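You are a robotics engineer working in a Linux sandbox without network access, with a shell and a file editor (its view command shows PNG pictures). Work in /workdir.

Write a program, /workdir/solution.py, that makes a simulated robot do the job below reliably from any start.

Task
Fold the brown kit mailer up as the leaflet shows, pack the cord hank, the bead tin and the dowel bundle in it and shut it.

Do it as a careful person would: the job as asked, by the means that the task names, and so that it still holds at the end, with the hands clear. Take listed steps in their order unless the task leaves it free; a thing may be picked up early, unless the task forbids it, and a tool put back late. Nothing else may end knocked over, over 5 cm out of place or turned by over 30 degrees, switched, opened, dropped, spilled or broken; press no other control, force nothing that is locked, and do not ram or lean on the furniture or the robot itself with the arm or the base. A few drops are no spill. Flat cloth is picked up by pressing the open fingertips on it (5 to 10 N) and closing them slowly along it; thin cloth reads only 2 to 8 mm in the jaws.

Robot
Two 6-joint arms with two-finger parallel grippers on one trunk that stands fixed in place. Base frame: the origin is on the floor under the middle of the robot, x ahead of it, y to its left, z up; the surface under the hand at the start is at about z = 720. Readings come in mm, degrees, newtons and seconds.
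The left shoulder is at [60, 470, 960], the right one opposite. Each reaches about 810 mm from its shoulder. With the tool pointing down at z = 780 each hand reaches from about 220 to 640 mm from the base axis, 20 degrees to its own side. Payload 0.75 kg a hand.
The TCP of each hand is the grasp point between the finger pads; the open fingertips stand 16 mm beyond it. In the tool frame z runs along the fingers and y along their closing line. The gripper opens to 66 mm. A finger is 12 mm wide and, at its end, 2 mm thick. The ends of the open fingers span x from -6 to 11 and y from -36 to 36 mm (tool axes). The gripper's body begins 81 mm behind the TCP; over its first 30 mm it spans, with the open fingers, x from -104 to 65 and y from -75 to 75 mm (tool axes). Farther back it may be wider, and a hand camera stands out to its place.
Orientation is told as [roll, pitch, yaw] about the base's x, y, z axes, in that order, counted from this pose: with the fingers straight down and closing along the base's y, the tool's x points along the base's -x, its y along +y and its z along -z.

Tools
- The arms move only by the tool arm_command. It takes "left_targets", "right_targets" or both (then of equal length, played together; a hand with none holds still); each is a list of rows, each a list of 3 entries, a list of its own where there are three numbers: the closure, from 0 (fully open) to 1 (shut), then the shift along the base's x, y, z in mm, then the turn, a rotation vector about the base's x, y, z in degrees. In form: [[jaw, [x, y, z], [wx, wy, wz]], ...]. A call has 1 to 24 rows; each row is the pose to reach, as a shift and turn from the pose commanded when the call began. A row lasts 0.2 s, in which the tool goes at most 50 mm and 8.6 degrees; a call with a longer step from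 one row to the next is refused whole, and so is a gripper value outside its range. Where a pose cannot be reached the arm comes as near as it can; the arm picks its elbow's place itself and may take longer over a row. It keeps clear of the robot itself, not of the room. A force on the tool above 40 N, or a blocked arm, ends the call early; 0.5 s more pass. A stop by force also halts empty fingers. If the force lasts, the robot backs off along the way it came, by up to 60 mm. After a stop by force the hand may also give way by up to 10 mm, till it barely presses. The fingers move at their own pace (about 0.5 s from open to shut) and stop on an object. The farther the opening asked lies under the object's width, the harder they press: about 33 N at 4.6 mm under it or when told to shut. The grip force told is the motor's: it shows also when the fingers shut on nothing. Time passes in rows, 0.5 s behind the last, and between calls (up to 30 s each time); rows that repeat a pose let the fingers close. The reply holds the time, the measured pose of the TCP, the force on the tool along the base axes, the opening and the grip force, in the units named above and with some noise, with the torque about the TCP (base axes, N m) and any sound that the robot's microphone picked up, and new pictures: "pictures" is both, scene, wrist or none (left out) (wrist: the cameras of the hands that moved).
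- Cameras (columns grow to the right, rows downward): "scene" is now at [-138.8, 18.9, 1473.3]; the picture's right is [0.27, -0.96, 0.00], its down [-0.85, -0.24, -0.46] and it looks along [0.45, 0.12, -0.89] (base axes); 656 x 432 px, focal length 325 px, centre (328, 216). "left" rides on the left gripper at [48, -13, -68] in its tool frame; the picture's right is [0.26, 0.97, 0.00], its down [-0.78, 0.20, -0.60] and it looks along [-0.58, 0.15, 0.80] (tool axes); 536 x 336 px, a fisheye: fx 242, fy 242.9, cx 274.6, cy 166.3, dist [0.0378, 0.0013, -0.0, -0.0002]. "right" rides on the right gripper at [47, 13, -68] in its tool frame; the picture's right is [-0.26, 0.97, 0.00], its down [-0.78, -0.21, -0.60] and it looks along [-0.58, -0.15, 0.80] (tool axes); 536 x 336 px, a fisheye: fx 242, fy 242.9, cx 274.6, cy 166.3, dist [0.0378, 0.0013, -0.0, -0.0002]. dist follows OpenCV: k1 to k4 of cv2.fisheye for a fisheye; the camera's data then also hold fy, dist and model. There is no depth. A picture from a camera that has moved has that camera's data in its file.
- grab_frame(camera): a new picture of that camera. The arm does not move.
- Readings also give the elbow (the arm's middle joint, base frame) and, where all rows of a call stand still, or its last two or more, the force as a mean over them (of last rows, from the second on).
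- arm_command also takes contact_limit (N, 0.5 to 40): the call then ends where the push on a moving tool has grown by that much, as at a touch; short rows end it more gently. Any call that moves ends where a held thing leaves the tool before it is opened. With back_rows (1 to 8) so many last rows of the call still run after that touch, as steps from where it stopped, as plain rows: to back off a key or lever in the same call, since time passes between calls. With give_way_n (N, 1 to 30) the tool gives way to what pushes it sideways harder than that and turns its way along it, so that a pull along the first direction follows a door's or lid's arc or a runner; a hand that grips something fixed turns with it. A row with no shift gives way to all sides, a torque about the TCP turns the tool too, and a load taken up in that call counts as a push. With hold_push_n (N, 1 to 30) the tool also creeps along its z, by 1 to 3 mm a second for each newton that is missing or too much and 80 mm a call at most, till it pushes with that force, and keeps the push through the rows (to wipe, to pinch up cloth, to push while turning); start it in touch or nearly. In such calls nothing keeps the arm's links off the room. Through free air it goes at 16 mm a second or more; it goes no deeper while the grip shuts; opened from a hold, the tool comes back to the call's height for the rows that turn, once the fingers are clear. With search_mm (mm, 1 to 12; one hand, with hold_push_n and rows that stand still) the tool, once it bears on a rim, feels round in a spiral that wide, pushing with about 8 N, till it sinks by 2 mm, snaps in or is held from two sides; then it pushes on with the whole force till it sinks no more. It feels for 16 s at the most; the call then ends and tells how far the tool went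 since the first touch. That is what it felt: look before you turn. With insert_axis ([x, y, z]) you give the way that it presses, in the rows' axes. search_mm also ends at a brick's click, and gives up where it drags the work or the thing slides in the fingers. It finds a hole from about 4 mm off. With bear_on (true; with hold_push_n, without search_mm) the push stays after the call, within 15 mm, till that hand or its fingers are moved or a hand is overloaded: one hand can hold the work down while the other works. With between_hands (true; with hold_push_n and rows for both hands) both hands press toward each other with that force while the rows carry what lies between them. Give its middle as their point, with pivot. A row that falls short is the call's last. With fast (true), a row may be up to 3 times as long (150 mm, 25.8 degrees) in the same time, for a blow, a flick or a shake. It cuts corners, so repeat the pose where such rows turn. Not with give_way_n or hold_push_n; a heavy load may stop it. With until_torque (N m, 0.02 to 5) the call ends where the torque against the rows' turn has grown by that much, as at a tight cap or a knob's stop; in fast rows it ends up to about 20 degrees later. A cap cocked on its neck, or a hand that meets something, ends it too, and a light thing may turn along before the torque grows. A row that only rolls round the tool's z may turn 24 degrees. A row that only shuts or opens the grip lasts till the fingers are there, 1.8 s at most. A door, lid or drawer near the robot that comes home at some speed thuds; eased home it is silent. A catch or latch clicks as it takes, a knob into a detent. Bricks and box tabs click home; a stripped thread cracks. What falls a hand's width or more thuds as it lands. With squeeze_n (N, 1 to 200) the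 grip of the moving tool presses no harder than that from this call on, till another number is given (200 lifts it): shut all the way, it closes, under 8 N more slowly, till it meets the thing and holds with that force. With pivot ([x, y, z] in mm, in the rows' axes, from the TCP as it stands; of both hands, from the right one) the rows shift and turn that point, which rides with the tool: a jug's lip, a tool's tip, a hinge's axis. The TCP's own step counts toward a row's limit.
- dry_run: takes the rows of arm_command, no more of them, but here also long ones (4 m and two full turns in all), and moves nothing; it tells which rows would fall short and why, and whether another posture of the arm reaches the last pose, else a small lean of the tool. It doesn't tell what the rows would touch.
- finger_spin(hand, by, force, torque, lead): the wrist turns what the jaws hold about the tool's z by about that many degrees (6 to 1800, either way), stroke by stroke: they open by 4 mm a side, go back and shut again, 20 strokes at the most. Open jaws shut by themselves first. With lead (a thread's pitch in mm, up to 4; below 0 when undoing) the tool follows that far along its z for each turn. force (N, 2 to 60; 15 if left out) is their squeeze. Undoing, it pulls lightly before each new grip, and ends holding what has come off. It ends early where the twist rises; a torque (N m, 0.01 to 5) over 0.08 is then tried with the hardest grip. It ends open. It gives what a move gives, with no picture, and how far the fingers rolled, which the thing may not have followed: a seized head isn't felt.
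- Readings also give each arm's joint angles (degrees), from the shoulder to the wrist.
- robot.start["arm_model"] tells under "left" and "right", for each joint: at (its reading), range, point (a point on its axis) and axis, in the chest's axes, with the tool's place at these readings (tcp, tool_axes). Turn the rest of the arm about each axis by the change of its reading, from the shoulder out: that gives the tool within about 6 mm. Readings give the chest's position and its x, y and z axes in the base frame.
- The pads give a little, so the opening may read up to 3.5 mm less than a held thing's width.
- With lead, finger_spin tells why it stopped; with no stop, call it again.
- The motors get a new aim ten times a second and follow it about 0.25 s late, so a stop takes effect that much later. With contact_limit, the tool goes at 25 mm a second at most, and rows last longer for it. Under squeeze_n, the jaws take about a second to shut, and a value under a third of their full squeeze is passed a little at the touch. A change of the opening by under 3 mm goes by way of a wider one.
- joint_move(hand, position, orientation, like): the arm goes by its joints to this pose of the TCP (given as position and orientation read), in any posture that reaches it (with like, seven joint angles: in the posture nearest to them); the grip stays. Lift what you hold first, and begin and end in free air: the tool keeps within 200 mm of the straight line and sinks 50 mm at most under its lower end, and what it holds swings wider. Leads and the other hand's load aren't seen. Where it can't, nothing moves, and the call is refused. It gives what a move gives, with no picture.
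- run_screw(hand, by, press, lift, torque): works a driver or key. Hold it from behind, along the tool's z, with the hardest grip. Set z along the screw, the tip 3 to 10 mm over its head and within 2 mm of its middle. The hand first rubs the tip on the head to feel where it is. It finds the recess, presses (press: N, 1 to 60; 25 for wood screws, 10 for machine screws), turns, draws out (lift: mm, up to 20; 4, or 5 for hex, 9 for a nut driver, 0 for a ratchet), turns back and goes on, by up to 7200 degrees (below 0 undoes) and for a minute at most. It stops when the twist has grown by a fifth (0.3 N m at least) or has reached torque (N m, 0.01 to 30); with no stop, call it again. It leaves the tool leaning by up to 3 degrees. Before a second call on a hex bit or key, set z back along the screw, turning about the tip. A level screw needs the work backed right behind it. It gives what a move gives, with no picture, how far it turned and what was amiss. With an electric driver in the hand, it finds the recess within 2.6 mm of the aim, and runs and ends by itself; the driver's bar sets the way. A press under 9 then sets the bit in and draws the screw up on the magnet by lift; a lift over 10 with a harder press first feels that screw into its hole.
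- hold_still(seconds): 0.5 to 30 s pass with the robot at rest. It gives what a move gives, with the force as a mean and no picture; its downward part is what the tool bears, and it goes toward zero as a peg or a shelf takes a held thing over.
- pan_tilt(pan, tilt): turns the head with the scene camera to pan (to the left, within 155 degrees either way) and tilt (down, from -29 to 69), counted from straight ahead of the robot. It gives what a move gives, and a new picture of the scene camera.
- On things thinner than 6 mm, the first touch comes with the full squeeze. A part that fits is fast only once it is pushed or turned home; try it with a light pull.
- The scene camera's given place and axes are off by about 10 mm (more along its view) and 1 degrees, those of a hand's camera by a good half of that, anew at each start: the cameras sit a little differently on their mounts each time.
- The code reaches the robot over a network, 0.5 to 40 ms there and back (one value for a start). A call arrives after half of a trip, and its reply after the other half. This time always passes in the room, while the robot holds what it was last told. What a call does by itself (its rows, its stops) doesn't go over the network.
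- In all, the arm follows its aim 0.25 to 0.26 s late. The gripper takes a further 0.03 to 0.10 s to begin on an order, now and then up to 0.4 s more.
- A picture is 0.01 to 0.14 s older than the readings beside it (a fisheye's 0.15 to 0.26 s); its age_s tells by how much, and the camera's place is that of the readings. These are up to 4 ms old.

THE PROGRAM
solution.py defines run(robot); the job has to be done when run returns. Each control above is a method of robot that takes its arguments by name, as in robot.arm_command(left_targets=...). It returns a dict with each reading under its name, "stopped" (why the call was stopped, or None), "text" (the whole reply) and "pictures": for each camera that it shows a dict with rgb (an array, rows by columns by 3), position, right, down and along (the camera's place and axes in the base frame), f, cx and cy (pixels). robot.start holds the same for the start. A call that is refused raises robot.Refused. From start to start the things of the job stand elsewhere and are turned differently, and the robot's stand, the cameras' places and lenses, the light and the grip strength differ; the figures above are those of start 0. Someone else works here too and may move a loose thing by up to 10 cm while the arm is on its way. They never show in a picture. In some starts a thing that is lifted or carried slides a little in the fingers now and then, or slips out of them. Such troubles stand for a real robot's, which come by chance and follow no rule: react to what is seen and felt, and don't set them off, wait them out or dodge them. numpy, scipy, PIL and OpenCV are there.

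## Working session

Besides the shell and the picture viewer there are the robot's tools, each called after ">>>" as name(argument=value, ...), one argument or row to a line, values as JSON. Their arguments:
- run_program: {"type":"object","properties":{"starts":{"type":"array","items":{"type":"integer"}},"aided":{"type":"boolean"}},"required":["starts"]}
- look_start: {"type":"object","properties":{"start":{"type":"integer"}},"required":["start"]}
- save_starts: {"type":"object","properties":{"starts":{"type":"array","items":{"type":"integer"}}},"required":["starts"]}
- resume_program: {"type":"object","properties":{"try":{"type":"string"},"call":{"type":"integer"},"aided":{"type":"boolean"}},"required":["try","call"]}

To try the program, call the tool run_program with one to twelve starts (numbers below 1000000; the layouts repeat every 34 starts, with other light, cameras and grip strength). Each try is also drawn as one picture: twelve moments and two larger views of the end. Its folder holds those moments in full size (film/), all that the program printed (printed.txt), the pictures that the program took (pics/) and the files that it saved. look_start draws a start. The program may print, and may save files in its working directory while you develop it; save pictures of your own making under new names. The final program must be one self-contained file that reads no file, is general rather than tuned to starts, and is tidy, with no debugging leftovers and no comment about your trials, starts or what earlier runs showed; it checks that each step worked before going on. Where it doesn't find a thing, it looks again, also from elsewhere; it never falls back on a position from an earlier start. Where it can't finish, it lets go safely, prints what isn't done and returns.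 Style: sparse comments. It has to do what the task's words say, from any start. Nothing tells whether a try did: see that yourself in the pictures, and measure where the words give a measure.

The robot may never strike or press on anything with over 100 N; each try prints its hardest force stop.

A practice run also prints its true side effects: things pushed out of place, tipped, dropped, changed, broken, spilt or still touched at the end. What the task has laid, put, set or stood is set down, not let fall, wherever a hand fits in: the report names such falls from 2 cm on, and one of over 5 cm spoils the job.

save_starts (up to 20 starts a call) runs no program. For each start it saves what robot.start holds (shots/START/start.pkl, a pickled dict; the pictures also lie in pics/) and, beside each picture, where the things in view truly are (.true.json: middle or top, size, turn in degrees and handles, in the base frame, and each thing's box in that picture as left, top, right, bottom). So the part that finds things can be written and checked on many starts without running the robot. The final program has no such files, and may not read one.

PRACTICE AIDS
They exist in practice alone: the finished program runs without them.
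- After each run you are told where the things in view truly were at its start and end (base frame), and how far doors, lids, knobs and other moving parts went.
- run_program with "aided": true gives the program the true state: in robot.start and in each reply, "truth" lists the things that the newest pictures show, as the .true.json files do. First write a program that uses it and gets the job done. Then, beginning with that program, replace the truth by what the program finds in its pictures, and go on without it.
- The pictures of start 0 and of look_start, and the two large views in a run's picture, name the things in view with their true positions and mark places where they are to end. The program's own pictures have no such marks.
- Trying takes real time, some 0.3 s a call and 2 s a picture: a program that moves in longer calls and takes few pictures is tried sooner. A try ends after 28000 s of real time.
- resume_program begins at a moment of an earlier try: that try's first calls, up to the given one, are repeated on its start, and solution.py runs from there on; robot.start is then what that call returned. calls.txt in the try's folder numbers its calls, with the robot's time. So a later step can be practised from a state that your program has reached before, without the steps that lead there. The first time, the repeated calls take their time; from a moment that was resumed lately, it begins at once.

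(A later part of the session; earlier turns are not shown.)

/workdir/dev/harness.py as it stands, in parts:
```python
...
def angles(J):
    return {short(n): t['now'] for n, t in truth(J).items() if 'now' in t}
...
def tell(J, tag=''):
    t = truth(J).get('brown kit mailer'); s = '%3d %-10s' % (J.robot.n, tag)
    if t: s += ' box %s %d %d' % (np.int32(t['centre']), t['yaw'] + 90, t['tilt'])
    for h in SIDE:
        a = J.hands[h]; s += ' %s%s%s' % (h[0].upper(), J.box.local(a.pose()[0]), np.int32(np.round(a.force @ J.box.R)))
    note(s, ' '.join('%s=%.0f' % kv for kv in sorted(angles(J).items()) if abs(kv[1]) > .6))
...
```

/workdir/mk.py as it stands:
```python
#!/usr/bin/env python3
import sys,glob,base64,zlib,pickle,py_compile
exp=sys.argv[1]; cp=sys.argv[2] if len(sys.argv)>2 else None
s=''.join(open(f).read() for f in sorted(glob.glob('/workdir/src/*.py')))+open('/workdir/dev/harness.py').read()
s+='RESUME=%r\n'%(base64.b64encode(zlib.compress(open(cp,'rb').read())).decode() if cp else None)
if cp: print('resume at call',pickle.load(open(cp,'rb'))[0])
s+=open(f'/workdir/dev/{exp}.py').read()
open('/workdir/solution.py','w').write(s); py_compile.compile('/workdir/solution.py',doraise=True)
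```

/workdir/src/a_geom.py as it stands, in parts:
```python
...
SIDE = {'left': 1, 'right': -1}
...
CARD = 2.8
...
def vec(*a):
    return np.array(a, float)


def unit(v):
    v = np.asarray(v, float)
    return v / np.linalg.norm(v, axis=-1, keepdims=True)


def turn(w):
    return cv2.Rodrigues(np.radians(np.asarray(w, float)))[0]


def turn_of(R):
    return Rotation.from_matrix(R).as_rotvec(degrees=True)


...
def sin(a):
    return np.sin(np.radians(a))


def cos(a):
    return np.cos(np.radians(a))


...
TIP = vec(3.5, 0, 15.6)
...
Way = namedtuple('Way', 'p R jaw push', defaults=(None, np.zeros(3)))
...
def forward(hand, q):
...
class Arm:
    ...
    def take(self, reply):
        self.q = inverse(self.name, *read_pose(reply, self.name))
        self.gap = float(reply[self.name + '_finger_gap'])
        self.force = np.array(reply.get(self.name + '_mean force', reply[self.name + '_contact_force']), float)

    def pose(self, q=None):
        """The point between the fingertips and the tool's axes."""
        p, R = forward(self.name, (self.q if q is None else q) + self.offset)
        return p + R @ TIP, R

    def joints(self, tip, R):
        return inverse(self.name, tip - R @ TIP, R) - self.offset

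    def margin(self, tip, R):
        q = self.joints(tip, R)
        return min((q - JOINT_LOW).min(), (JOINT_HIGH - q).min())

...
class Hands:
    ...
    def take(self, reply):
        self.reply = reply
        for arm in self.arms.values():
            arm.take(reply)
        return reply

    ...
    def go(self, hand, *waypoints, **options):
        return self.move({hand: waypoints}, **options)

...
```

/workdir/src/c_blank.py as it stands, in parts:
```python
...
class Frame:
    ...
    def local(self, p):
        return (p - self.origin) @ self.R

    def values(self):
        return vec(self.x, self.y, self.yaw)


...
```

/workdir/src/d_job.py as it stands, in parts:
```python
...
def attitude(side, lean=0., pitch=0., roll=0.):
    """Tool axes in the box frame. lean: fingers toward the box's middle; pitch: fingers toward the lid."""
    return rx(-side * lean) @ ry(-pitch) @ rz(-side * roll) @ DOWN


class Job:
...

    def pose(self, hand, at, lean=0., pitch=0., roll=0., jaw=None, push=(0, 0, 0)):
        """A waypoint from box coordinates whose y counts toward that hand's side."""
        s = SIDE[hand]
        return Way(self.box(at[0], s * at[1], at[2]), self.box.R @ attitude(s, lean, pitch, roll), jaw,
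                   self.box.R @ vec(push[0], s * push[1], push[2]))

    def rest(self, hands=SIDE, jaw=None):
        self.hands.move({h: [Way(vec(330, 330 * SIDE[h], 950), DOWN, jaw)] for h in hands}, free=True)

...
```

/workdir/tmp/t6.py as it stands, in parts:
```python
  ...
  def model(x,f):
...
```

>>> resume_program(
  try="008_start14",
  call=14,
  aided=true,
)

```text
start 14: the program ran to its end; ended at 68 s after 34 calls; force stops 0; side effects: kit box is still touched; picture: runs/009_start14/film.png
truly, at the start (base frame, mm): brown kit mailer middle [343.0, 16.0, 721.0], turned -91.0 degrees; cord hank middle [587.0, 211.0, 730.0], turned -115.0 degrees; brown kit mailer inside top [347.0, 16.0, 723.0], turned -91.0 degrees; bead tin middle [462.0, 215.0, 730.0], turned 17.0 degrees; dowel bundle middle [479.0, -205.0, 728.0], turned -31.0 degrees; brown kit mailer right back ear middle [423.0, -99.0, 721.0], turned to 0.0 degrees (shut 90.0, open 0.0); brown kit mailer right outer wall middle [341.0, -107.0, 721.0], turned to -0.0 degrees (shut 90.0, open 0.0); brown kit mailer right wall top middle [340.0, -139.0, 721.0], turned to 0.0 degrees (shut 90.0, open 0.0); brown kit mailer right inner wall middle [339.0, -171.0, 721.0], turned to 0.0 degrees (shut 90.0, open 0.0); brown kit mailer right lid wing middle [506.0, -91.0, 721.0], turned to 0.0 degrees (shut 90.0, open 0.0); brown kit mailer back wall middle [427.0, 14.0, 721.0], turned to -0.0 degrees (shut 90.0, open 0.0); brown kit mailer right front ear middle [259.0, -96.0, 721.0], turned to -0.0 degrees (shut 90.0, open 0.0); brown kit mailer left wall top middle [347.0, 171.0, 721.0], turned to 0.0 degrees (shut 90.0, open 0.0); brown kit mailer left inner wall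 middle [347.0, 202.0, 721.0], turned to 0.0 degrees (shut 90.0, open 0.0); brown kit mailer left outer wall middle [346.0, 138.0, 721.0], turned to -0.0 degrees (shut 90.0, open 0.0); brown kit mailer lid middle [508.0, 12.0, 721.0], turned to -0.0 degrees (shut 90.0, open 0.0)
truly, at the end (base frame, mm): brown kit mailer middle [344.0, 16.0, 721.0], turned -91.0 degrees; cord hank middle [587.0, 211.0, 730.0], turned -115.0 degrees; brown kit mailer inside top [348.0, 16.0, 723.0], turned -91.0 degrees; bead tin middle [462.0, 215.0, 730.0], turned 17.0 degrees; dowel bundle middle [479.0, -205.0, 728.0], turned -31.0 degrees; brown kit mailer right back ear middle [424.0, -99.0, 722.0], turned to 0.7 degrees (shut 90.0, open 0.0); brown kit mailer front wall middle [261.0, 17.0, 721.0], turned to 0.0 degrees (shut 90.0, open 0.0); brown kit mailer back wall middle [427.0, 15.0, 721.0], turned to 0.0 degrees (shut 90.0, open 0.0); brown kit mailer right wall top middle [342.0, -139.0, 722.0], turned to -0.0 degrees (shut 90.0, open 0.0); brown kit mailer right outer wall middle [342.0, -107.0, 721.0], turned to 0.0 degrees (shut 90.0, open 0.0); brown kit mailer right inner wall middle [341.0, -171.0, 722.0], turned to -0.0 degrees (shut 90.0, open 0.0); brown kit mailer right lid wing middle [508.0, -90.0, 721.0], turned to 0.0 degrees (shut 90.0, open 0.0); brown kit mailer left outer wall middle [346.0, 138.0, 721.0], turned to 0.0 degrees (shut 90.0, open 0.0); brown kit mailer left front ear middle [264.0, 131.0, 722.0], turned to 0.0 degrees (shut 90.0, open 0.0); brown kit mailer left back ear middle [427.0, 128.0, 722.0], turned to 0.0 degrees (shut 90.0, open 0.0); brown kit mailer right front ear middle [261.0, -97.0, 722.0], turned to 0.3 degrees (shut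 90.0, open 0.0)
truly, parts that move: brown kit mailer right back ear turns from 90 (shut) to 0 (open) degrees: 0 at the start, 0 to 3.7 on the way, 0.7 at the end; brown kit mailer right outer wall turns from 90 (shut) to 0 (open) degrees: -0 at the start, -0 to -0 on the way, 0 at the end; brown kit mailer right wall top turns from 90 (shut) to 0 (open) degrees: 0 at the start, 0 to 0 on the way, -0 at the end; brown kit mailer right inner wall turns from 90 (shut) to 0 (open) degrees: 0 at the start, 0 to 0 on the way, -0 at the end; brown kit mailer right lid wing turns from 90 (shut) to 0 (open) degrees: 0 at the start, 0 to 0 on the way, 0 at the end; brown kit mailer back wall turns from 90 (shut) to 0 (open) degrees: -0 at the start, -0 to -0 on the way, 0 at the end; brown kit mailer right front ear turns from 90 (shut) to 0 (open) degrees: -0 at the start, -0 to 16.2 on the way, 0.3 at the end; brown kit mailer left wall top turns from 90 (shut) to 0 (open) degrees: 0 at the start, 0 to 0 on the way, -0 at the end
```

```bash
cd /workdir && ls runs; cat $(ls -d runs/* | tail -1)/out.txt
```

```text
003_start4
004_start4
004_start8
005_start8
006_start14
007_start14
008_start14
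009_start14
 15 above      box [344  15 721] -1 0 L[ -8.2 -10.8   4.1][-3  4 20] R[ -76.4 -134.4   19.5][-2 -4  5] 
 16 down       box [344  15 721] -1 0 L[ -8.1 -10.7   4.1][-3  3 20] R[ -76.8 -134.8   12.4][-9 -9 17] 
 17 A2         box [344  15 721] -1 0 L[ -8.1 -10.6   3.9][-2  4 20] R[ -75.4 -133.    12.4][-10 -21  23] 
 18 A5         box [344  15 721] -1 0 L[ -8.1 -10.7   4. ][-3  4 21] R[ -73.9 -128.4   12.7][ -5 -17  20] 
 19 A8         box [344  15 721] -1 0 L[ -8.1 -10.7   3.9][-3  4 21] R[ -73.6 -127.3   12.8][ -5 -19  17] 
 20 A11        box [344  15 721] -1 0 L[ -8.1 -10.6   3.9][-2  5 22] R[ -73.6 -127.    13. ][ -5 -20  16] 
 22 arc3       box [344  15 721] -1 0 L[ -8.2 -10.8   4. ][-3  5 22] R[ -74.  -127.1   13.7][  6  -1 -10] rFE=1
 23 arc6       box [344  15 721] -1 0 L[ -8.2 -10.8   4. ][-2  4 21] R[ -74.7 -127.3   17.1][ 5  1 -9] rFE=4
 24 arc10      box [344  15 721] -1 0 L[ -8.2 -10.8   4. ][-3  4 22] R[ -75.1 -126.7   20. ][  5   1 -11] rFE=8
 25 arc15      box [344  15 721] -1 0 L[ -8.2 -10.8   4. ][-2  4 20] R[ -75.9 -126.    23.2][  5   1 -10] rFE=11
 26 arc20      box [344  15 721] -1 0 L[ -8.2 -10.8   4. ][-2  3 22] R[ -75.9 -125.    27.6][  5   1 -10] rFE=16
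 27 arc30      box [344  15 721] -1 0 L[ -8.2 -10.8   4. ][-2  4 20] R[ -81.8 -118.1   36.1][ 0 -2 -7] 
 28 arc40      box [344  15 721] -1 0 L[ -8.2 -10.8   4. ][-3  3 21] R[ -82.  -113.8   40.9][-1 -1 -7] 
 29 arc50      box [344  15 721] -1 0 L[ -8.2 -10.8   4. ][-2  4 21] R[ -81.8 -109.    45.8][-1 -1 -8] 
 30 arc60      box [344  15 721] -1 0 L[ -8.2 -10.8   4. ][-2  4 20] R[ -81.4 -103.6   50.3][ 0 -2 -7] 
 32 off        box [344  15 721] -1 0 L[ -8.2 -10.8   4. ][-2  6 20] R[ -76.9 -140.6   60.1][ 4  5 -7] 
 33 wait       box [344  15 721] -1 0 L[ -8.2 -10.9   4. ][-2  4 21] R[ -77.4 -140.7   61.1][ 4  4 -7] 
 34 above      box [344  15 721] -1 0 L[ -8.2 -10.9   4. ][-2  3 21] R[  75.5 -134.2   11.6][-6 -5  4] 
 35 down       box [344  15 721] -1 0 L[ -8.1 -10.8   4. ][-1  4 20] R[  76.9 -131.3    5. ][-9 -7  8] 
 36 B2         box [344  15 721] -1 0 L[ -8.1 -10.8   4. ][-2  3 21] R[  78.3 -128.6    5.1][-11 -12  12] 
 37 B5         box [344  15 721] -1 0 L[ -8.1 -10.8   4. ][-1  4 22] R[  78.2 -127.7    5.1][ -9 -14  11] 
 38 B8         box [344  16 721] -1 0 L[ -8.  -10.7   4. ][-2  4 21] R[  78.4 -127.2    5.2][ -7 -16  13] 
 39 B11        box [344  16 721] -1 0 L[ -7.7 -10.3   3.9][-3  6 23] R[  79.6 -126.     5.6][ -3 -17  12] 
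 40 arc3       box [344  16 721] -1 0 L[ -7.8 -10.4   4. ][-4  7 23] R[  79.5 -126.6    5.5][ 2 -6 -6] 
 41 arc6       box [344  16 721] -1 0 L[ -7.8 -10.4   4. ][-3  6 23] R[  79.5 -126.6    5.9][ 8 -2 -8] 
 42 arc10      box [344  16 721] -1 0 L[ -7.8 -10.3   4. ][-3  5 22] R[  79.3 -126.4    8.6][ 8 -1 -8] rBE=4
 43 arc15      box [344  16 721] -1 0 L[ -7.9 -10.4   4. ][-1  3 21] R[  66.2 -113.1   14.3][ 0  2 -7] rBE=1
 44 arc20      box [344  16 721] -1 0 L[ -7.7 -10.4   4. ][-3  5 23] R[  64.6 -109.5   17.8][ 1  1 -7] rBE=1
 45 arc30      box [344  16 721] -1 0 L[ -7.8 -10.4   3.9][-1  5 22] R[  65.9 -108.9   23.3][ 0  1 -7] rBE=1
 46 arc40      box [344  16 721] -1 0 L[ -7.8 -10.5   3.9][-3  5 22] R[  65.6 -105.9   29.9][ 0  1 -6] rBE=1
 47 off        box [344  16 721] -1 0 L[ -7.8 -10.5   3.9][-1  6 22] R[  77.4 -141.9   55.7][ 8  4 -8] rBE=1
 48 wait       box [344  16 721] -1 0 L[ -7.8 -10.5   3.9][-2  5 22] R[  76.7 -141.2   57.7][ 7  4 -6] rBE=1
```

```bash
cd /workdir && cat > dev/x2.py <<'E'
def F(J,h,at,lean,pitch=0,roll=0,jaw=30,push=(0,0,0)):
    w=J.pose(h,at,lean,pitch,roll,jaw,push); y=w.R[:,1]*np.sign(w.R[2,1])
    return w._replace(p=w.p+y*jaw/2)
def main(J):
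    H=J.hands; P=J.pose; h='right'
    for x,L,f in ((-77,45,5),(77,30,5)):
        H.go(h,F(J,h,(x,150,40),L),F(J,h,(x,144,6),L),free=True); tell(J,'above')
        H.go(h,F(J,h,(x,143,0),L),F(J,h,(x,139,0),L,push=(0,-f,-2)),rest=1,step=4); tell(J,'down')
        def arc(a,f=f): return F(J,h,(x,90+49*cos(a),1+49*sin(a)),L,push=(0,-f*cos(a),-f*sin(a)))
        H.go(h,*[arc(a) for a in (12,24,36,48)],step=30); tell(J,'arc48')
        H.go(h,*[arc(a) for a in (60,72)],step=30); tell(J,'arc72')
        H.go(h,F(J,h,(x,140,70),L),step=20); tell(J,'off')
        H.take(J.robot.hold_still(seconds=5)); tell(J,'wait')
    x=0;L=45;f=5
    H.go(h,F(J,h,(x,225,70),L),F(J,h,(x,218,6),L),free=True); tell(J,'above')
    H.go(h,F(J,h,(x,217,0),L),F(J,h,(x,213,0),L,push=(0,-f,-2)),rest=1,step=4); tell(J,'down')
    def arc(a,f=f): return F(J,h,(x,158+55*cos(a),1+55*sin(a)),L,push=(0,-f*cos(a),-f*sin(a)))
    H.go(h,*[arc(a) for a in (12,24,36,48)],step=30); tell(J,'arc48')
    H.go(h,*[arc(a) for a in (60,72)],step=30); tell(J,'arc72')
    H.go(h,F(J,h,(x,220,80),L),step=20); tell(J,'off')
    H.take(J.robot.hold_still(seconds=5)); tell(J,'wait')
E
./mk.py x2 runs/008_start14/cp_hold.pkl
```

```text
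resume at call 14
```

>>> resume_program(
  try="008_start14",
  call=14,
  aided=true,
)

```text
start 14: the program ran to its end; ended at 62 s after 18 calls; force stops 0; side effects: kit box is still touched; picture: runs/010_start14/film.png
truly, at the start (base frame, mm): brown kit mailer middle [343.0, 16.0, 721.0], turned -91.0 degrees; cord hank middle [587.0, 211.0, 730.0], turned -115.0 degrees; brown kit mailer inside top [347.0, 16.0, 723.0], turned -91.0 degrees; bead tin middle [462.0, 215.0, 730.0], turned 17.0 degrees; dowel bundle middle [479.0, -205.0, 728.0], turned -31.0 degrees; brown kit mailer right back ear middle [423.0, -99.0, 721.0], turned to 0.0 degrees (shut 90.0, open 0.0); brown kit mailer right outer wall middle [341.0, -107.0, 721.0], turned to -0.0 degrees (shut 90.0, open 0.0); brown kit mailer right wall top middle [340.0, -139.0, 721.0], turned to 0.0 degrees (shut 90.0, open 0.0); brown kit mailer right inner wall middle [339.0, -171.0, 721.0], turned to 0.0 degrees (shut 90.0, open 0.0); brown kit mailer right lid wing middle [506.0, -91.0, 721.0], turned to 0.0 degrees (shut 90.0, open 0.0); brown kit mailer back wall middle [427.0, 14.0, 721.0], turned to -0.0 degrees (shut 90.0, open 0.0); brown kit mailer right front ear middle [259.0, -96.0, 721.0], turned to -0.0 degrees (shut 90.0, open 0.0); brown kit mailer left wall top middle [347.0, 171.0, 721.0], turned to 0.0 degrees (shut 90.0, open 0.0); brown kit mailer left inner wall middle [347.0, 202.0, 721.0], turned to 0.0 degrees (shut 90.0, open 0.0); brown kit mailer left outer wall middle [346.0, 138.0, 721.0], turned to -0.0 degrees (shut 90.0, open 0.0); brown kit mailer lid middle [508.0, 12.0, 721.0], turned to -0.0 degrees (shut 90.0, open 0.0)
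truly, at the end (base frame, mm): brown kit mailer middle [344.0, 16.0, 721.0], turned -91.0 degrees; cord hank middle [587.0, 211.0, 730.0], turned -115.0 degrees; brown kit mailer inside top [348.0, 16.0, 723.0], turned -91.0 degrees; bead tin middle [462.0, 215.0, 730.0], turned 17.0 degrees; dowel bundle middle [479.0, -205.0, 728.0], turned -31.0 degrees; brown kit mailer front wall middle [261.0, 17.0, 722.0], turned to 0.2 degrees (shut 90.0, open 0.0); brown kit mailer back wall middle [427.0, 14.0, 721.0], turned to 0.0 degrees (shut 90.0, open 0.0); brown kit mailer right inner wall middle [341.0, -167.0, 736.0], turned to 28.5 degrees (shut 90.0, open 0.0); brown kit mailer right wall top middle [342.0, -139.0, 722.0], turned to 1.0 degrees (shut 90.0, open 0.0); brown kit mailer left outer wall middle [346.0, 138.0, 722.0], turned to 0.1 degrees (shut 90.0, open 0.0); brown kit mailer right outer wall middle [342.0, -107.0, 721.0], turned to 0.0 degrees (shut 90.0, open 0.0); brown kit mailer left front ear middle [264.0, 130.0, 722.0], turned to 0.0 degrees (shut 90.0, open 0.0); brown kit mailer left back ear middle [427.0, 128.0, 722.0], turned to 0.0 degrees (shut 90.0, open 0.0); brown kit mailer right front ear middle [261.0, -97.0, 722.0], turned to 0.5 degrees (shut 90.0, open 0.0); brown kit mailer right back ear middle [424.0, -99.0, 722.0], turned to 1.1 degrees (shut 90.0, open 0.0); brown kit mailer left wall top middle [346.0, 170.0, 722.0], turned to -0.0 degrees (shut 90.0, open 0.0)
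truly, parts that move: brown kit mailer right back ear turns from 90 (shut) to 0 (open) degrees: 0 at the start, 0 to 1.2 on the way, 1.1 at the end; brown kit mailer right outer wall turns from 90 (shut) to 0 (open) degrees: -0 at the start, -0.1 to -0 on the way, 0 at the end; brown kit mailer right wall top turns from 90 (shut) to 0 (open) degrees: 0 at the start, 0 to 15 on the way, 1 at the end; brown kit mailer right inner wall turns from 90 (shut) to 0 (open) degrees: 0 at the start, 0 to 64.1 on the way, 28.5 at the end; brown kit mailer right lid wing turns from 90 (shut) to 0 (open) degrees: 0 at the start, 0 to 0 on the way, 0 at the end; brown kit mailer back wall turns from 90 (shut) to 0 (open) degrees: -0 at the start, -0 to -0 on the way, 0 at the end; brown kit mailer right front ear turns from 90 (shut) to 0 (open) degrees: -0 at the start, -0 to 0.5 on the way, 0.5 at the end; brown kit mailer left wall top turns from 90 (shut) to 0 (open) degrees: 0 at the start, 0 to 0 on the way, -0 at the end
```

```bash
cd /workdir && cat $(ls -d runs/* | tail -1)/out.txt
```

```text
 15 above      box [344  15 721] -1 0 L[ -8.2 -10.8   4.1][-4  4 20] R[ -76.3 -132.5   17.3][-2 -4  4] 
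 16 down       box [344  15 721] -1 0 L[ -8.2 -10.7   4. ][-3  4 21] R[ -74.  -127.5   12.9][ -5 -12  13] 
 17 arc48      box [344  15 721] -1 0 L[ -8.2 -10.8   4.1][-2  4 21] R[ -81.3 -110.6   46.7][ 0 -1 -8] 
 18 arc72      box [344  15 721] -1 0 L[ -8.1 -10.8   4.1][-3  4 21] R[-81.1 -95.9  53. ][ 0 -1 -7] 
 19 off        box [344  15 721] -1 0 L[ -8.1 -10.8   4.1][-3  4 21] R[ -75.2 -129.2   80.4][ 4  4 -7] 
 20 wait       box [344  15 721] -1 0 L[ -8.1 -10.8   4.1][-3  4 21] R[ -76.  -129.7   80.7][ 4  5 -7] 
 21 above      box [344  15 721] -1 0 L[ -8.1 -10.9   4.1][-2  3 20] R[  75.1 -132.7   12. ][-6 -4  4] 
 22 down       box [344  16 721] -1 0 L[ -7.8 -10.5   4. ][-2  4 21] R[  80.9 -127.9    8.3][ -8 -14  11] 
 23 arc48      box [344  16 721] -1 0 L[ -7.9 -10.6   4.1][-2  3 22] R[  67.6 -105.4   35.7][ 0  1 -8] rBE=1
 24 arc72      box [344  16 721] -1 0 L[ -7.9 -10.6   4.1][-2  4 21] R[ 70.3 -92.6  46.1][-6 -6  2] rBE=1
 25 off        box [344  16 721] -1 0 L[ -7.9 -10.6   4.1][-2  4 22] R[  78.3 -129.    73.7][ 7  6 -6] rBE=1
 26 wait       box [344  16 721] -1 0 L[ -7.8 -10.7   4.1][-2  3 21] R[  77.5 -129.2   74.4][ 8  6 -6] rBE=1
 27 above      box [344  16 721] -1 0 L[ -7.8 -10.7   4.1][-2  4 21] R[   2.2 -206.8   15.1][-4 -2  6] rBE=1
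 28 down       box [344  16 721] -1 0 L[ -7.8 -10.6   4. ][-1  3 22] R[   3.3 -203.7   12. ][ -4 -11   9] rBE=1
 29 arc48      box [344  16 721] -1 0 L[ -7.8 -10.6   4. ][ 0  3 21] R[   0.2 -190.9   49.1][ -2 -10  -2] rBE=1 rI=23 rT=15
 30 arc72      box [344  16 721] -1 0 L[ -7.8 -10.6   4. ][-2  3 20] R[  -0.  -166.4   66.6][-3 -6  4] rBE=1 rI=64 rT=7
 31 off        box [344  16 721] -1 0 L[ -7.8 -10.7   4.1][-3  5 22] R[  -0.3 -209.7   90.2][ 6  4 -6] rBE=1 rI=28 rT=1
 32 wait       box [344  16 721] -1 0 L[ -7.8 -10.8   4.1][-2  5 22] R[  -1.7 -209.8   90.8][ 5  3 -7] rBE=1 rI=28 rT=1
```

```bash
cd /workdir && cat > src/c_panels.py <<'E'


# ---------------------------------------------------------------- the hinged panels

def mirrored(half):
    return half + [(x, -y) for x, y in half[::-1]]


def panel_table():
    """name -> parent, a point of the crease, its axis and the outline, all as on the flat blank."""
    table = {
        'base': (None, (0, 0), (1, 0), mirrored([(-54, 93), (54, 93)])),
        'front': ('base', (-54, 0), (0, 1), mirrored([(-54, 90), (-111, 90)])),
        'back': ('base', (54, 0), (0, -1), mirrored([(54, 90), (112, 90)])),
        'lid': ('back', (112, 0), (0, -1), mirrored([(112, 82), (216.7, 82)])),
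        'tuck': ('lid', (216.7, 0), (0, -1), mirrored([(216.7, 79), (250, 79), (259, 76), (266, 69), (269, 58)]))}
    for hand, s in SIDE.items():
        for name, parent, y, outline in (
                ('front ear', 'front', 90, [(-57, 90), (-61, 139), (-93, 139), (-108, 114), (-109, 90)]),
                ('back ear', 'back', 90, [(57, 90), (61, 139), (93, 139), (108, 114), (109, 90)]),
                ('outer', 'base', 93.2, [(-55, 93.2), (-55, 151.2), (55, 151.2), (55, 93.2)]),
                ('top', hand + ' outer', 151.2, [(-51, 151.2), (-51, 158.1), (51, 158.1), (51, 151.2)]),
                ('inner', hand + ' top', 158.1, [(-51, 158.1), (-48, 213), (48, 213), (51, 158.1)]),
                ('wing', 'lid', 82, [(114, 82), (116, 94), (122, 105), (135, 116), (159, 132), (192, 132), (211, 82)])):
            table[hand + ' ' + name] = (parent, (0, s * y), (s, 0), [(x, s * y) for x, y in outline])
    return {name: (parent, vec(*at, CARD / 2), vec(*axis, 0), np.c_[outline, np.full(len(outline), CARD / 2)])
            for name, (parent, at, axis, outline) in table.items()}


PANELS = panel_table()


def folded(angles):
    """name -> shift and turn that take a panel from the flat blank to its place."""
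    places = {None: (np.zeros(3), np.eye(3))}
    for name, (parent, at, axis, _) in PANELS.items():
        p, R = places[parent]
        bend = turn(axis * angles.get(name, 0.))
        places[name] = p + R @ (at - bend @ at), R @ bend
    del places[None]
    return places
E
cat > dev/model.py <<'E'
import glob, pickle
exec(''.join(open(f).read() for f in sorted(glob.glob('/workdir/src/*.py'))))
from scipy.spatial import cKDTree, ConvexHull
np.set_printoptions(precision=1, suppress=True, linewidth=200)
def note(*a): print(*a)
def loft(secs):
    "secs: (z,x0,x1,y0,y1)"
    return np.array([(x,y,z) for z,x0,x1,y0,y1 in secs for x in (x0,x1) for y in (y0,y1)],float)
def parts(hand,gap):
    g=gap/2; out={}
    for s,n in ((1,'f+'),(-1,'f-')):
        out[n]=loft([(15.6,-1.2,8.3,s*(g-.4),s*(g+1.1)),(-30,-17,19,s*(g+3.6),s*(g+17.3))])
        out['r'+n[1]]=loft([(-30,-17,19,s*(g+3.6),s*(g+17.3)),(-55,-24,31,s*(g+4),s*(g+26)),(-81,-24,25,s*(g+4),s*(g+28))])
    c=-13*SIDE[hand]
    out['rail']=loft([(-81,-30,22,-75,75),(-111,-30,22,-75,75)])
    out['house']=loft([(-95,-104,0,-26,26),(-142,-104,0,-26,26)])
    out['cam']=loft([(-64,40,66,c-17,c+17),(-95,20,66,c-17,c+17)])
    out['wrist']=loft([(-111,-36,36,-36,36),(-235,-36,36,-36,36)])
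    return out
_c={}
def surface(V,d=4.):
    h=ConvexHull(V); P=[]
    for a,b,c in V[h.simplices]:
        n=int(max(np.linalg.norm(b-a),np.linalg.norm(c-a),np.linalg.norm(c-b))/d)+1
        i,j=np.meshgrid(np.arange(n+1),np.arange(n+1)); k=i+j<=n
        P.append(a+np.outer(i[k]/n,b-a)+np.outer(j[k]/n,c-a))
    P=np.vstack(P); _,u=np.unique(np.round(P/(d*.7)),axis=0,return_index=True)
    return np.vstack([P[u],V])
def cloud(hand,w):
    k=(hand,int(round(w.jaw or 0)))
    if k not in _c: _c[k]={n:surface(V,2.5 if n[0]=='f' else 5.) for n,V in parts(hand,k[1]).items()}
    return {n:w.p+(P-TIP)@w.R.T for n,P in _c[k].items()}
def to_panel(P,name,place):
    p,R=place; L=(P-p)@R; poly=PANELS[name][3][:,:2]
    d=np.full(len(P),1e9); ins=np.ones(len(P),bool); sg=np.sign(np.cross(poly[1]-poly[0],poly[2]-poly[1]))
    for a,b in zip(poly,np.roll(poly,-1,0)):
        t=b-a; u=np.clip((L[:,:2]-a)@t/(t@t),0,1); d=np.minimum(d,np.linalg.norm(L[:,:2]-a-u[:,None]*t,axis=1))
        ins&=sg*(t[0]*(L[:,1]-a[1])-t[1]*(L[:,0]-a[0]))>=0
    d[ins]=0
    return np.hypot(d,np.maximum(np.abs(L[:,2]-1.4)-1.4,0))
class FakeArm(Arm):
    def __init__(s,n): s.name,s.side,s.offset=n,SIDE[n],np.zeros(6)
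class FakeJob(Job):
    def __init__(s,box): s.box=box; s.hands={h:FakeArm(h) for h in SIDE}
def check(J,ways,angles={},lim=10,tag=''):
    "ways: hand->Way (base frame)"
    pl=folded(angles); C={h:cloud(h,w) for h,w in ways.items()}; s=tag
    for h,w in ways.items():
        s+=' |%s m%.0f'%(h[0],J.hands[h].margin(w.p,w.R))
        for n,P in C[h].items():
            L=J.box.local(P)
            if n[0]!='f' and L[:,2].min()<lim+10: s+=' %s/table %.0f'%(n,L[:,2].min())
            deck=np.hypot(np.maximum(P[:,0]-150,0),np.maximum(P[:,2]-895,0)).min()
            if deck<25: s+=' %s/deck %.0f'%(n,deck)
            for k in PANELS:
                if abs(pl[k][1][2,2]-1)<1e-6 and abs(pl[k][0][2])<1e-6: continue
                d=to_panel(L,k,pl[k]).min()
                if d<lim: s+=' %s/%s %.0f'%(n,k.replace('left ','l').replace('right ','r').replace(' ',''),d)
    if len(C)==2:
        A,B=(np.vstack(list(c.values())) for c in C.values()); s+=' |hh %.0f'%cKDTree(A).query(B)[0].min()
    print(s)
def draw(J,ways,angles={},size=330,k=.62,extra=()):
    pl=folded(angles); faces=[]
    for n,(p,R) in pl.items(): faces.append((p+PANELS[n][3]@R.T,(110,160,200)))
    for h,w in ways.items():
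        for n,V in parts(h,w.jaw or 0).items():
            V=J.box.local(w.p+(V-TIP)@w.R.T)
            for t in ConvexHull(V).simplices: faces.append((V[t],(200,120,90) if h=='left' else (90,110,210)))
    ims=[]
    for r,u,o in (((0,-1,0),(0,0,1),.85),((1,0,0),(0,0,1),.85),((0,-1,0),(1,0,0),.58)):
        r,u=vec(*r),vec(*u); f=np.cross(u,r); im=np.full((size,size,3),255,np.uint8)
        for V,c in sorted(faces,key=lambda a:-(a[0]@f).mean()):
            px=np.int32(np.c_[size/2+k*V@r,size*o-k*V@u]*16); n=unit(np.cross(V[1]-V[0],V[2]-V[0])+1e-9)
            cv2.fillPoly(im,[px],[int(x*(.6+.4*abs(n@unit(f+.4*r-.6*u)))) for x in c],cv2.LINE_AA,4)
            if c[2]==200: cv2.polylines(im,[px],True,(20,60,90),1,cv2.LINE_AA,4)
        ims.append(im)
    return np.hstack(ims)
E
python3 - <<'E'
import re
s=open('/workdir/src/d_job.py').read()
old=s[s.index("    def pose(self"):s.index("    def rest(")]
new='''    def pose(self, hand, at, lean=0., pitch=0., roll=0., jaw=0., push=(0, 0, 0), finger=None):
        """A waypoint from box coordinates whose y counts toward that hand's side.
        finger: a direction; the fingertip that lies that way goes to the place, not the point between them."""
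        flip = vec(1, SIDE[hand], 1)
        at, R = flip * at, attitude(SIDE[hand], lean, pitch, roll)
        if finger is not None:
            at = at - R[:, 1] * np.sign(R[:, 1] @ (flip * finger)) * jaw / 2
        return Way(self.box(at), self.box.R @ R, jaw, self.box.R @ (flip * push))

'''
open('/workdir/src/d_job.py','w').write(s.replace(old,new))
E
cat > tmp/m1.py <<'E'
exec(open('/workdir/dev/model.py').read())
J=FakeJob(Frame(350,16,0)); P=J.pose
for roll in (0,90,180,-90): print(roll, J.hands['right'].joints(*P('right',(0,90,30),0,0,roll)[:2]))
hold=P('left',(22,30,3),25,-10,0)
ims=[]
for roll in (90,-90):
  for a in (0,30,60,90,126):
    w=P('right',(-54-57*cos(a),55,1+57*sin(a)),20,20,roll,jaw=20,finger=(-1,0,0))
    check(J,{'left':hold,'right':w},{'front':a},tag='roll%d a%d'%(roll,a))
  ims.append(draw(J,{'left':hold,'right':w},{'front':a}))
cv2.imwrite('/workdir/tmp/a.jpg',np.vstack(ims))
E
python3 tmp/m1.py 2>&1 | grep -v -i deprec
```

```text
0 [53.5 42.9 82.4  0.  54.7 53.5]
90 [ 54.   43.   82.2   0.   54.8 -36. ]
180 [  54.1   42.2   83.8    0.    54.  -125.9]
-90 [ 53.5  42.1  84.    0.   53.9 143.5]
roll90 a0 |l m22 |r m7 rail/deck 0 house/deck 20 wrist/deck 0 |hh 107
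roll90 a30 |l m22 |r m9 f+/front 0 rail/deck 0 wrist/deck 9 |hh 107
roll90 a60 |l m22 |r m11 f+/front 0 rail/deck 13 |hh 102
roll90 a90 |l m22 |r m11 f+/front 0 |hh 81
roll90 a126 |l m22 |r m10 f+/front 0 |hh 64
roll-90 a0 |l m22 |r m6 rail/deck 0 house/deck 20 wrist/deck 0 |hh 101
roll-90 a30 |l m22 |r m8 f-/front 0 rail/deck 0 wrist/deck 7 |hh 102
roll-90 a60 |l m22 |r m10 f-/front 0 rail/deck 13 |hh 99
roll-90 a90 |l m22 |r m2 f-/front 0 |hh 80
roll-90 a126 |l m22 |r m-3 f-/front 0 |hh 51
```

View /workdir/tmp/a.jpg

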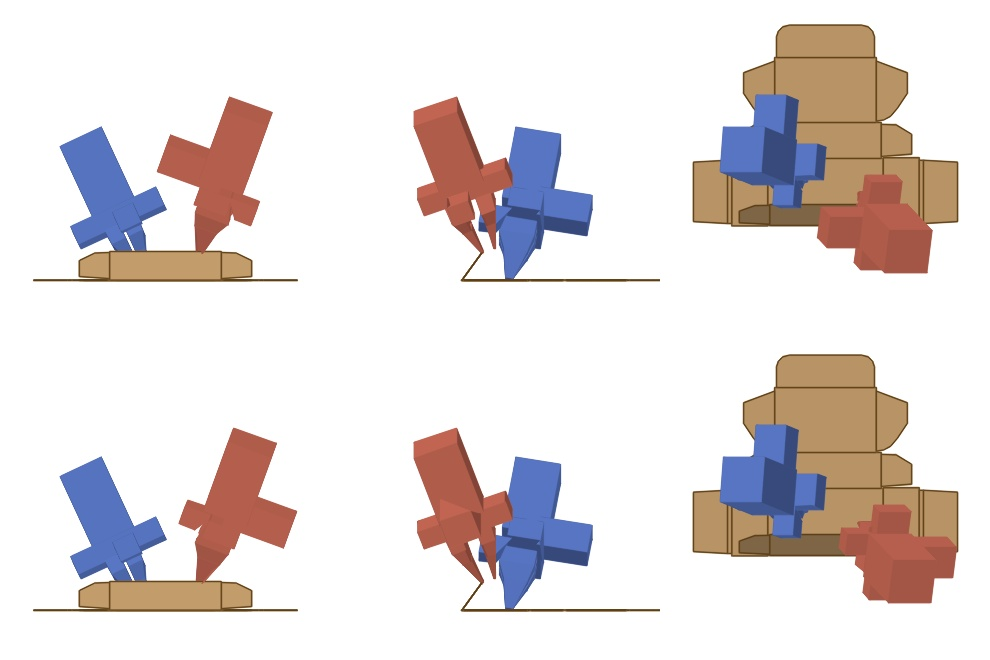

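```bash
cd /workdir && python3 - <<'E'
import pickle
s=pickle.load(open('shots/14/start.pkl','rb'))
for j in s['arm_model']['right']['joints'] if 'joints' in s['arm_model']['right'] else s['arm_model']['right']: print(j)
print(s.keys())
E
cat > dev/x3.py <<'E'
def dry(J,h,ways,tag):
    a=J.hands[h]; rows=[]
    for w in ways:
        p,R=forward(h,a.joints(w.p,w.R)); rows.append([1,(p-a.sent[0]).tolist(),turn_of(R@a.sent[1].T).tolist()])
    try: note(tag,J.robot._r.dry_run(**{h+'_targets':rows})['text'])
    except Exception as e: note(tag,'EXC',e)
def main(J):
    H=J.hands; P=J.pose; h='right'
    for lean,pitch,roll,z in ((0,0,0,3),(0,20,90,3),(20,20,90,3),(45,0,0,3),(0,40,0,3),(0,0,0,100),(60,0,0,30)):
        dry(J,h,[P(h,(x,100,z),lean,pitch,roll) for x in range(0,-231,-10)],str((lean,pitch,roll,z)))
    for lean,roll in ((0,0),(35,0),(20,90)):
        dry(J,h,[P(h,(0,y,100),lean,0,roll) for y in range(100,-131,-10)],'hh'+str((lean,roll)))
    for lean in (50,60,70,90): dry(J,h,[P(h,(0,140,100),l,0,0) for l in range(35,lean+1,5)],'lean%d'%lean)
    for r in (0,): dry(J,h,[P(h,(0,140,100),l,l*.6,0) for l in range(20,80,3)],'aligned'); note([np.int32(H[h].joints(*P(h,(0,140,100),l,l*.6,0)[:2])[3:5]).tolist() for l in range(20,80,3)])
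E
./mk.py x3 runs/008_start14/cp_cal.pkl
```

```text
at
range
point
axis
slides
tcp
tool_axes
dict_keys(['stopped', 'text', 'clock', 'left_position', 'left_orientation', 'left_contact_force', 'left_ft_torque', 'left_finger_gap', 'left_grasp_force', 'left_joint angles', 'left_elbow', 'right_position', 'right_orientation', 'right_contact_force', 'right_ft_torque', 'right_finger_gap', 'right_grasp_force', 'right_joint angles', 'right_elbow', 'chest position', 'chest axes', 'head pan, tilt', 'pictures', 'arm_model'])
resume at call 12
```

>>> resume_program(
  try="008_start14",
  call=12,
)

```text
start 14: the program ran to its end; ended at 24 s after 15 calls; force stops 0; side effects: none; picture: runs/011_start14/film.png
truly, at the start (base frame, mm): brown kit mailer middle [343.0, 16.0, 721.0], turned -91.0 degrees; cord hank middle [587.0, 211.0, 730.0], turned -115.0 degrees; brown kit mailer inside top [347.0, 16.0, 723.0], turned -91.0 degrees; bead tin middle [462.0, 215.0, 730.0], turned 17.0 degrees; dowel bundle middle [479.0, -205.0, 728.0], turned -31.0 degrees; brown kit mailer right back ear middle [423.0, -99.0, 721.0], turned to 0.0 degrees (shut 90.0, open 0.0); brown kit mailer right outer wall middle [341.0, -107.0, 721.0], turned to -0.0 degrees (shut 90.0, open 0.0); brown kit mailer right wall top middle [340.0, -139.0, 721.0], turned to 0.0 degrees (shut 90.0, open 0.0); brown kit mailer right inner wall middle [339.0, -171.0, 721.0], turned to 0.0 degrees (shut 90.0, open 0.0); brown kit mailer right lid wing middle [506.0, -91.0, 721.0], turned to 0.0 degrees (shut 90.0, open 0.0); brown kit mailer back wall middle [427.0, 14.0, 721.0], turned to -0.0 degrees (shut 90.0, open 0.0); brown kit mailer right front ear middle [259.0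, -96.0, 721.0], turned to -0.0 degrees (shut 90.0, open 0.0); brown kit mailer left wall top middle [347.0, 171.0, 721.0], turned to 0.0 degrees (shut 90.0, open 0.0); brown kit mailer left inner wall middle [347.0, 202.0, 721.0], turned to 0.0 degrees (shut 90.0, open 0.0); brown kit mailer left outer wall middle [346.0, 138.0, 721.0], turned to -0.0 degrees (shut 90.0, open 0.0); brown kit mailer lid middle [508.0, 12.0, 721.0], turned to -0.0 degrees (shut 90.0, open 0.0)
truly, at the end (base frame, mm): brown kit mailer middle [343.0, 16.0, 721.0], turned -91.0 degrees; cord hank middle [587.0, 211.0, 730.0], turned -115.0 degrees; brown kit mailer inside top [347.0, 16.0, 723.0], turned -91.0 degrees; bead tin middle [462.0, 215.0, 730.0], turned 17.0 degrees; dowel bundle middle [479.0, -205.0, 728.0], turned -31.0 degrees; brown kit mailer right wall top middle [340.0, -139.0, 721.0], turned to 0.0 degrees (shut 90.0, open 0.0); brown kit mailer left wall top middle [347.0, 171.0, 721.0], turned to 0.0 degrees (shut 90.0, open 0.0); brown kit mailer right outer wall middle [341.0, -107.0, 721.0], turned to -0.0 degrees (shut 90.0, open 0.0); brown kit mailer left outer wall middle [346.0, 138.0, 721.0], turned to -0.0 degrees (shut 90.0, open 0.0); brown kit mailer right inner wall middle [339.0, -171.0, 721.0], turned to 0.0 degrees (shut 90.0, open 0.0); brown kit mailer left inner wall middle [347.0, 202.0, 721.0], turned to 0.0 degrees (shut 90.0, open 0.0); brown kit mailer right back ear middle [423.0, -99.0, 721.0], turned to 0.0 degrees (shut 90.0, open 0.0); brown kit mailer left back ear middle [427.0, 128.0, 721.0], turned to 0.0 degrees (shut 90.0, open 0.0); brown kit mailer right front ear middle [259.0, -96.0, 721.0], turned to -0.0 degrees (shut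 90.0, open 0.0); brown kit mailer left front ear middle [264.0, 131.0, 721.0], turned to -0.0 degrees (shut 90.0, open 0.0); brown kit mailer left lid wing middle [511.0, 116.0, 721.0], turned to 0.0 degrees (shut 90.0, open 0.0)
truly, parts that move: brown kit mailer right back ear turns from 90 (shut) to 0 (open) degrees: 0 at the start, 0 to 0 on the way, 0 at the end; brown kit mailer right outer wall turns from 90 (shut) to 0 (open) degrees: -0 at the start, -0 to -0 on the way, -0 at the end; brown kit mailer right wall top turns from 90 (shut) to 0 (open) degrees: 0 at the start, 0 to 0 on the way, 0 at the end; brown kit mailer right inner wall turns from 90 (shut) to 0 (open) degrees: 0 at the start, 0 to 0 on the way, 0 at the end; brown kit mailer right lid wing turns from 90 (shut) to 0 (open) degrees: 0 at the start, 0 to 0 on the way, 0 at the end; brown kit mailer back wall turns from 90 (shut) to 0 (open) degrees: -0 at the start, -0 to -0 on the way, -0 at the end; brown kit mailer right front ear turns from 90 (shut) to 0 (open) degrees: -0 at the start, -0 to -0 on the way, -0 at the end; brown kit mailer left wall top turns from 90 (shut) to 0 (open) degrees: 0 at the start, 0 to 0 on the way, 0 at the end
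```

```bash
cd /workdir && cut -c1-700 $(ls -d runs/* | tail -1)/out.txt
```

```text
(0, 0, 0, 3) right hand would fall short: row 13, 14, 15, 16, 17, 18, 19, 20, 21, 22, 23, 24 (row 13: the arm would meet the robot's body; short by 12.0 mm and 0.0 degrees; no clear posture reaches the last pose from here)
(0, 20, 90, 3) right hand would fall short: row 8, 9, 10, 11, 12, 13, 14, 15, 16, 17, 18, 19, 20, 21, 22, 23, 24 (row 8: the arm would meet the robot's body; short by 9.0 mm and 0.0 degrees; no clear posture reaches the last pose from here)
(20, 20, 90, 3) right hand would fall short: row 8, 9, 10, 11, 12, 13, 14, 15, 16, 17, 18, 19, 20, 21, 22, 23, 24 (row 8: the arm would meet the robot's body; short by 6.0 mm and 0.0 degrees; no clear posture reaches the last pose from here)
(45, 0, 0, 3) right hand would fall short: row 13, 14, 15, 16, 17, 18, 19, 20, 21, 22, 23, 24 (row 13: the arm would meet the robot's body; short by 10.0 mm and 0.0 degrees; no clear posture reaches the last pose from here)
(0, 40, 0, 3) right hand would fall short: row 5, 6, 7, 8, 9, 10, 11, 12, 13, 14, 15, 16, 17, 18, 19, 20, 21, 22, 23, 24 (row 5: the arm would meet the robot's body; short by 8.0 mm and 0.0 degrees; no clear posture reaches the last pose from here)
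(0, 0, 0, 100) right hand would fall short: row 18, 19, 20, 21, 22, 23, 24 (row 18: the arm would meet the robot's body; short by 10.0 mm and 0.0 degrees; no clear posture reaches the last pose from here)
(60, 0, 0, 30) right hand would fall short: row 13, 14, 15, 16, 17, 18, 19, 20, 21, 22, 23, 24 (row 13: the arm would meet the robot's body; short by 10.0 mm and 0.0 degrees; no clear posture reaches the last pose from here)
hh(0, 0) every row is in reach
hh(35, 0) every row is in reach
hh(20, 90) every row is in reach
lean50 every row is in reach
lean60 every row is in reach
lean70 every row is in reach
lean90 every row is in reach
aligned right hand would fall short: row 13, 14, 15, 16, 17, 18, 19, 20 (row 13: joint 4 at its end (1 is at the shoulder); short by 2.0 mm and 4.0 degrees; another posture of the arm reaches the last pose)
[[10, 24], [14, 19], [21, 14], [36, 9], [77, 6], [131, 8], [153, 12], [162, 18], [168, 23], [171, 29], [174, 35], [176, 41], [179, 46], [181, 52], [-176, 58], [-174, 63], [-172, 68], [-170, 72], [-167, 77], [-165, 81]]
```

```bash
cd /workdir && python3 - <<'E'
import json,glob,pickle
s=pickle.load(open('shots/14/start.pkl','rb')); print(s['arm_model']['right']['range'])
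for i in range(34):
    T={}
    for f in glob.glob(f'shots/{i}/pics/*.true.json'):
        for t in json.load(open(f))['things']: T[t['name']]=t
    m=T.get('brown kit mailer')
    def g(n):
        t=T.get(n); return '(%4d,%4d,%4d)'%(t['centre'][0],t['centre'][1],t['yaw']) if t else '      -         '
    oth={n:(t.get('centre') or t.get('top'),t.get('size')) for n,t in T.items() if 'mailer' not in n and n not in('cord hank','bead tin','dowel bundle')}
    print(i,'(%4d,%4d,%4d)'%(m['centre'][0],m['centre'][1],(m['yaw']+90+180)%360-180) if m else None,g('cord hank'),g('bead tin'),g('dowel bundle'),str(oth)[:150])
E
```

```text
[[-175.0, 175.0], [-104.0, 70.0], [0.0, 0.0], [2.0, 178.0], [-175.0, 175.0], [-105.0, 126.0], [-175.0, 175.0]]
0 ( 267,  48,  -1) ( 363, 245, 143) ( 518, 270,-143) ( 355,-247,   6) {'yellow cord peg': ([327.0, 367.0, 730.0], [21.0, 21.0, 48.0])}
1 ( 379,  -1,  32) ( 491, 312,-153) ( 321, 296, -82) ( 547,-303,  34) {}
2 ( 353, -34,  14) ( 417, 266, -65) ( 543, 184,  -7) ( 525,-220,  12) {}
3 ( 308,  97,  12) ( 514, 314, -18) ( 319, 347,  48) ( 378,-204,-136) {'green cord peg': ([492.0, 468.0, 730.0], [21.0, 21.0, 48.0]), 'yellow cord peg': ([327.0, 417.0, 730.0], [21.0, 21.0, 48.0])}
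4 ( 348,  -2,   8) ( 635, 168,  73) ( 604, 278,  96) ( 568,-299, 166) {'yellow cord peg': ([427.0, 317.0, 730.0], [21.0, 21.0, 48.0]), 'yellow swag cord': ([339.0, 385.0, 724.0], None)}
5 ( 306,  39,  -2) ( 303, 325,   0) ( 531, 259,-143) ( 461,-281, -86) {'yellow cord peg': ([377.0, 417.0, 730.0], [21.0, 21.0, 48.0])}
6 ( 314, -36, -19) ( 506, 164, 173) ( 449, 292,  12) ( 495,-322,  64) {}
7 ( 307, -37,  10) ( 456, 221, -76) ( 360, 311,  70) ( 448,-257,  89) {}
8 ( 310, -10,  -9) ( 454, 370,-153) ( 410, 267,  68) ( 435,-277, 140) {}
9 ( 326,  46,   5) ( 383, 362, -64) ( 496, 369, 176) ( 532,-147, -83) {'yellow cord peg': ([377.0, 603.0, 730.0], [21.0, 21.0, 48.0]), 'yellow swag cord': ([289.0, 535.0, 724.0], None), 'green cord peg': ([542.0, 518.0, 
10 ( 303,  36, -12) ( 494, 154,   1) ( 533, 232,  42) ( 499,-254, -25) {}
11 ( 282, 123,  -8) ( 538, 281, -85) ( 443, 304,-135) ( 408,-199, 103) {'yellow cord peg': ([327.0, 417.0, 730.0], [21.0, 21.0, 48.0]), 'green cord peg': ([492.0, 468.0, 730.0], [21.0, 21.0, 48.0]), 'green swag cord': ([4
12 ( 351,  23,  -9) ( 561, 195,  16) ( 461, 411,  26) ( 554,-204, -41) {}
13 ( 331,   7, -31) ( 517, 220,-129) ( 418, 315, -31) ( 399,-301, 177) {}
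14 ( 343,  16,  -1) ( 587, 211,-115) ( 462, 215,  17) ( 479,-205, -31) {}
15 ( 263,-130, -18) ( 404, 172,-134) ( 480,  22,  38) ( 415,-389,  65) {}
16 ( 279, -84, -17) ( 479,  55,-109) ( 431, 168,   2) ( 482,-342,-110) {}
17 ( 271,   4,  23) ( 519, 240,  97) ( 332, 283, 139) ( 396,-259,  68) {'green cord peg': ([492.0, 418.0, 730.0], [21.0, 21.0, 48.0]), 'yellow cord peg': ([327.0, 367.0, 730.0], [21.0, 21.0, 48.0]), 'green swag cord': ([4
18 ( 298, -60,  16) ( 483, 176, 139) ( 374, 189,-100) ( 495,-381, 143) {}
19 ( 298,  55, -26) ( 529, 265, -61) ( 440, 331, -54) ( 344,-212,  89) {}
20 ( 282,-105, -11) ( 315, 170, 141) ( 495,  84, 176) ( 436,-321, 153) {'yellow cord peg': ([327.0, 267.0, 730.0], [21.0, 21.0, 48.0])}
21 ( 315, -25, -10) ( 464, 184,   1) ( 563, 276,  22) ( 330,-298, -32) {'yellow cord peg': ([327.0, 367.0, 730.0], [21.0, 21.0, 48.0])}
22 ( 255,  64,  -8) ( 516, 271, 108) ( 438, 381,  69) ( 486,-170,  23) {}
23 ( 282, 138, -12) ( 528, 389,  69) ( 433, 296,-180) ( 438,-190, 140) {'yellow cord peg': ([327.0, 467.0, 730.0], [21.0, 21.0, 48.0])}
24 ( 319, -47,  -7) ( 490, 165,-179) ( 565, 242, -82) ( 395,-361, -21) {}
25 ( 284,-128,  22) ( 343, 106,  11) ( 357, 203,   9) ( 443,-347,-121) {}
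26 ( 314, 117, -19) ( 503, 351,-163) ( 530, 276, 162) ( 463,-222, 103) {'yellow cord peg': ([377.0, 467.0, 730.0], [21.0, 21.0, 48.0]), 'yellow swag cord': ([289.0, 535.0, 724.0], None)}
27 ( 324,  98,   1) ( 582, 289, 117) ( 391, 367,-117) ( 530,-124,  70) {}
28 ( 326,  22,  35) ( 483, 303, -61) ( 403, 270, 175) ( 526,-211,-119) {'green cord peg': ([492.0, 468.0, 730.0], [21.0, 21.0, 48.0]), 'yellow cord peg': ([327.0, 417.0, 730.0], [21.0, 21.0, 48.0])}
29 ( 320,  11, -30) ( 424, 289,-149) ( 257, 243,-170) ( 370,-285,  78) {}
30 ( 300, 156, -33) ( 501, 425,  30) ( 509, 316, -41) ( 479,-193, 166) {'yellow cord peg': ([327.0, 603.0, 730.0], [21.0, 21.0, 48.0]), 'green cord peg': ([492.0, 602.0, 730.0], [21.0, 21.0, 48.0]), 'green swag cord': ([4
31 ( 348,  32,  15) ( 410, 279,  98) ( 482, 324, -30) ( 538,-269, 158) {}
32 ( 333, -71,  29) ( 580, 199,-103) ( 309, 169,  80) ( 518,-376,-107) {'yellow cord peg': ([377.0, 267.0, 730.0], [21.0, 21.0, 48.0])}
33 ( 244, 111,  12) ( 540, 274, 102) ( 416, 349, -45) ( 434,-171, -32) {'yellow cord peg': ([327.0, 553.0, 730.0], [21.0, 21.0, 48.0]), 'green cord peg': ([492.0, 552.0, 730.0], [21.0, 21.0, 48.0]), 'green swag cord': ([4
```

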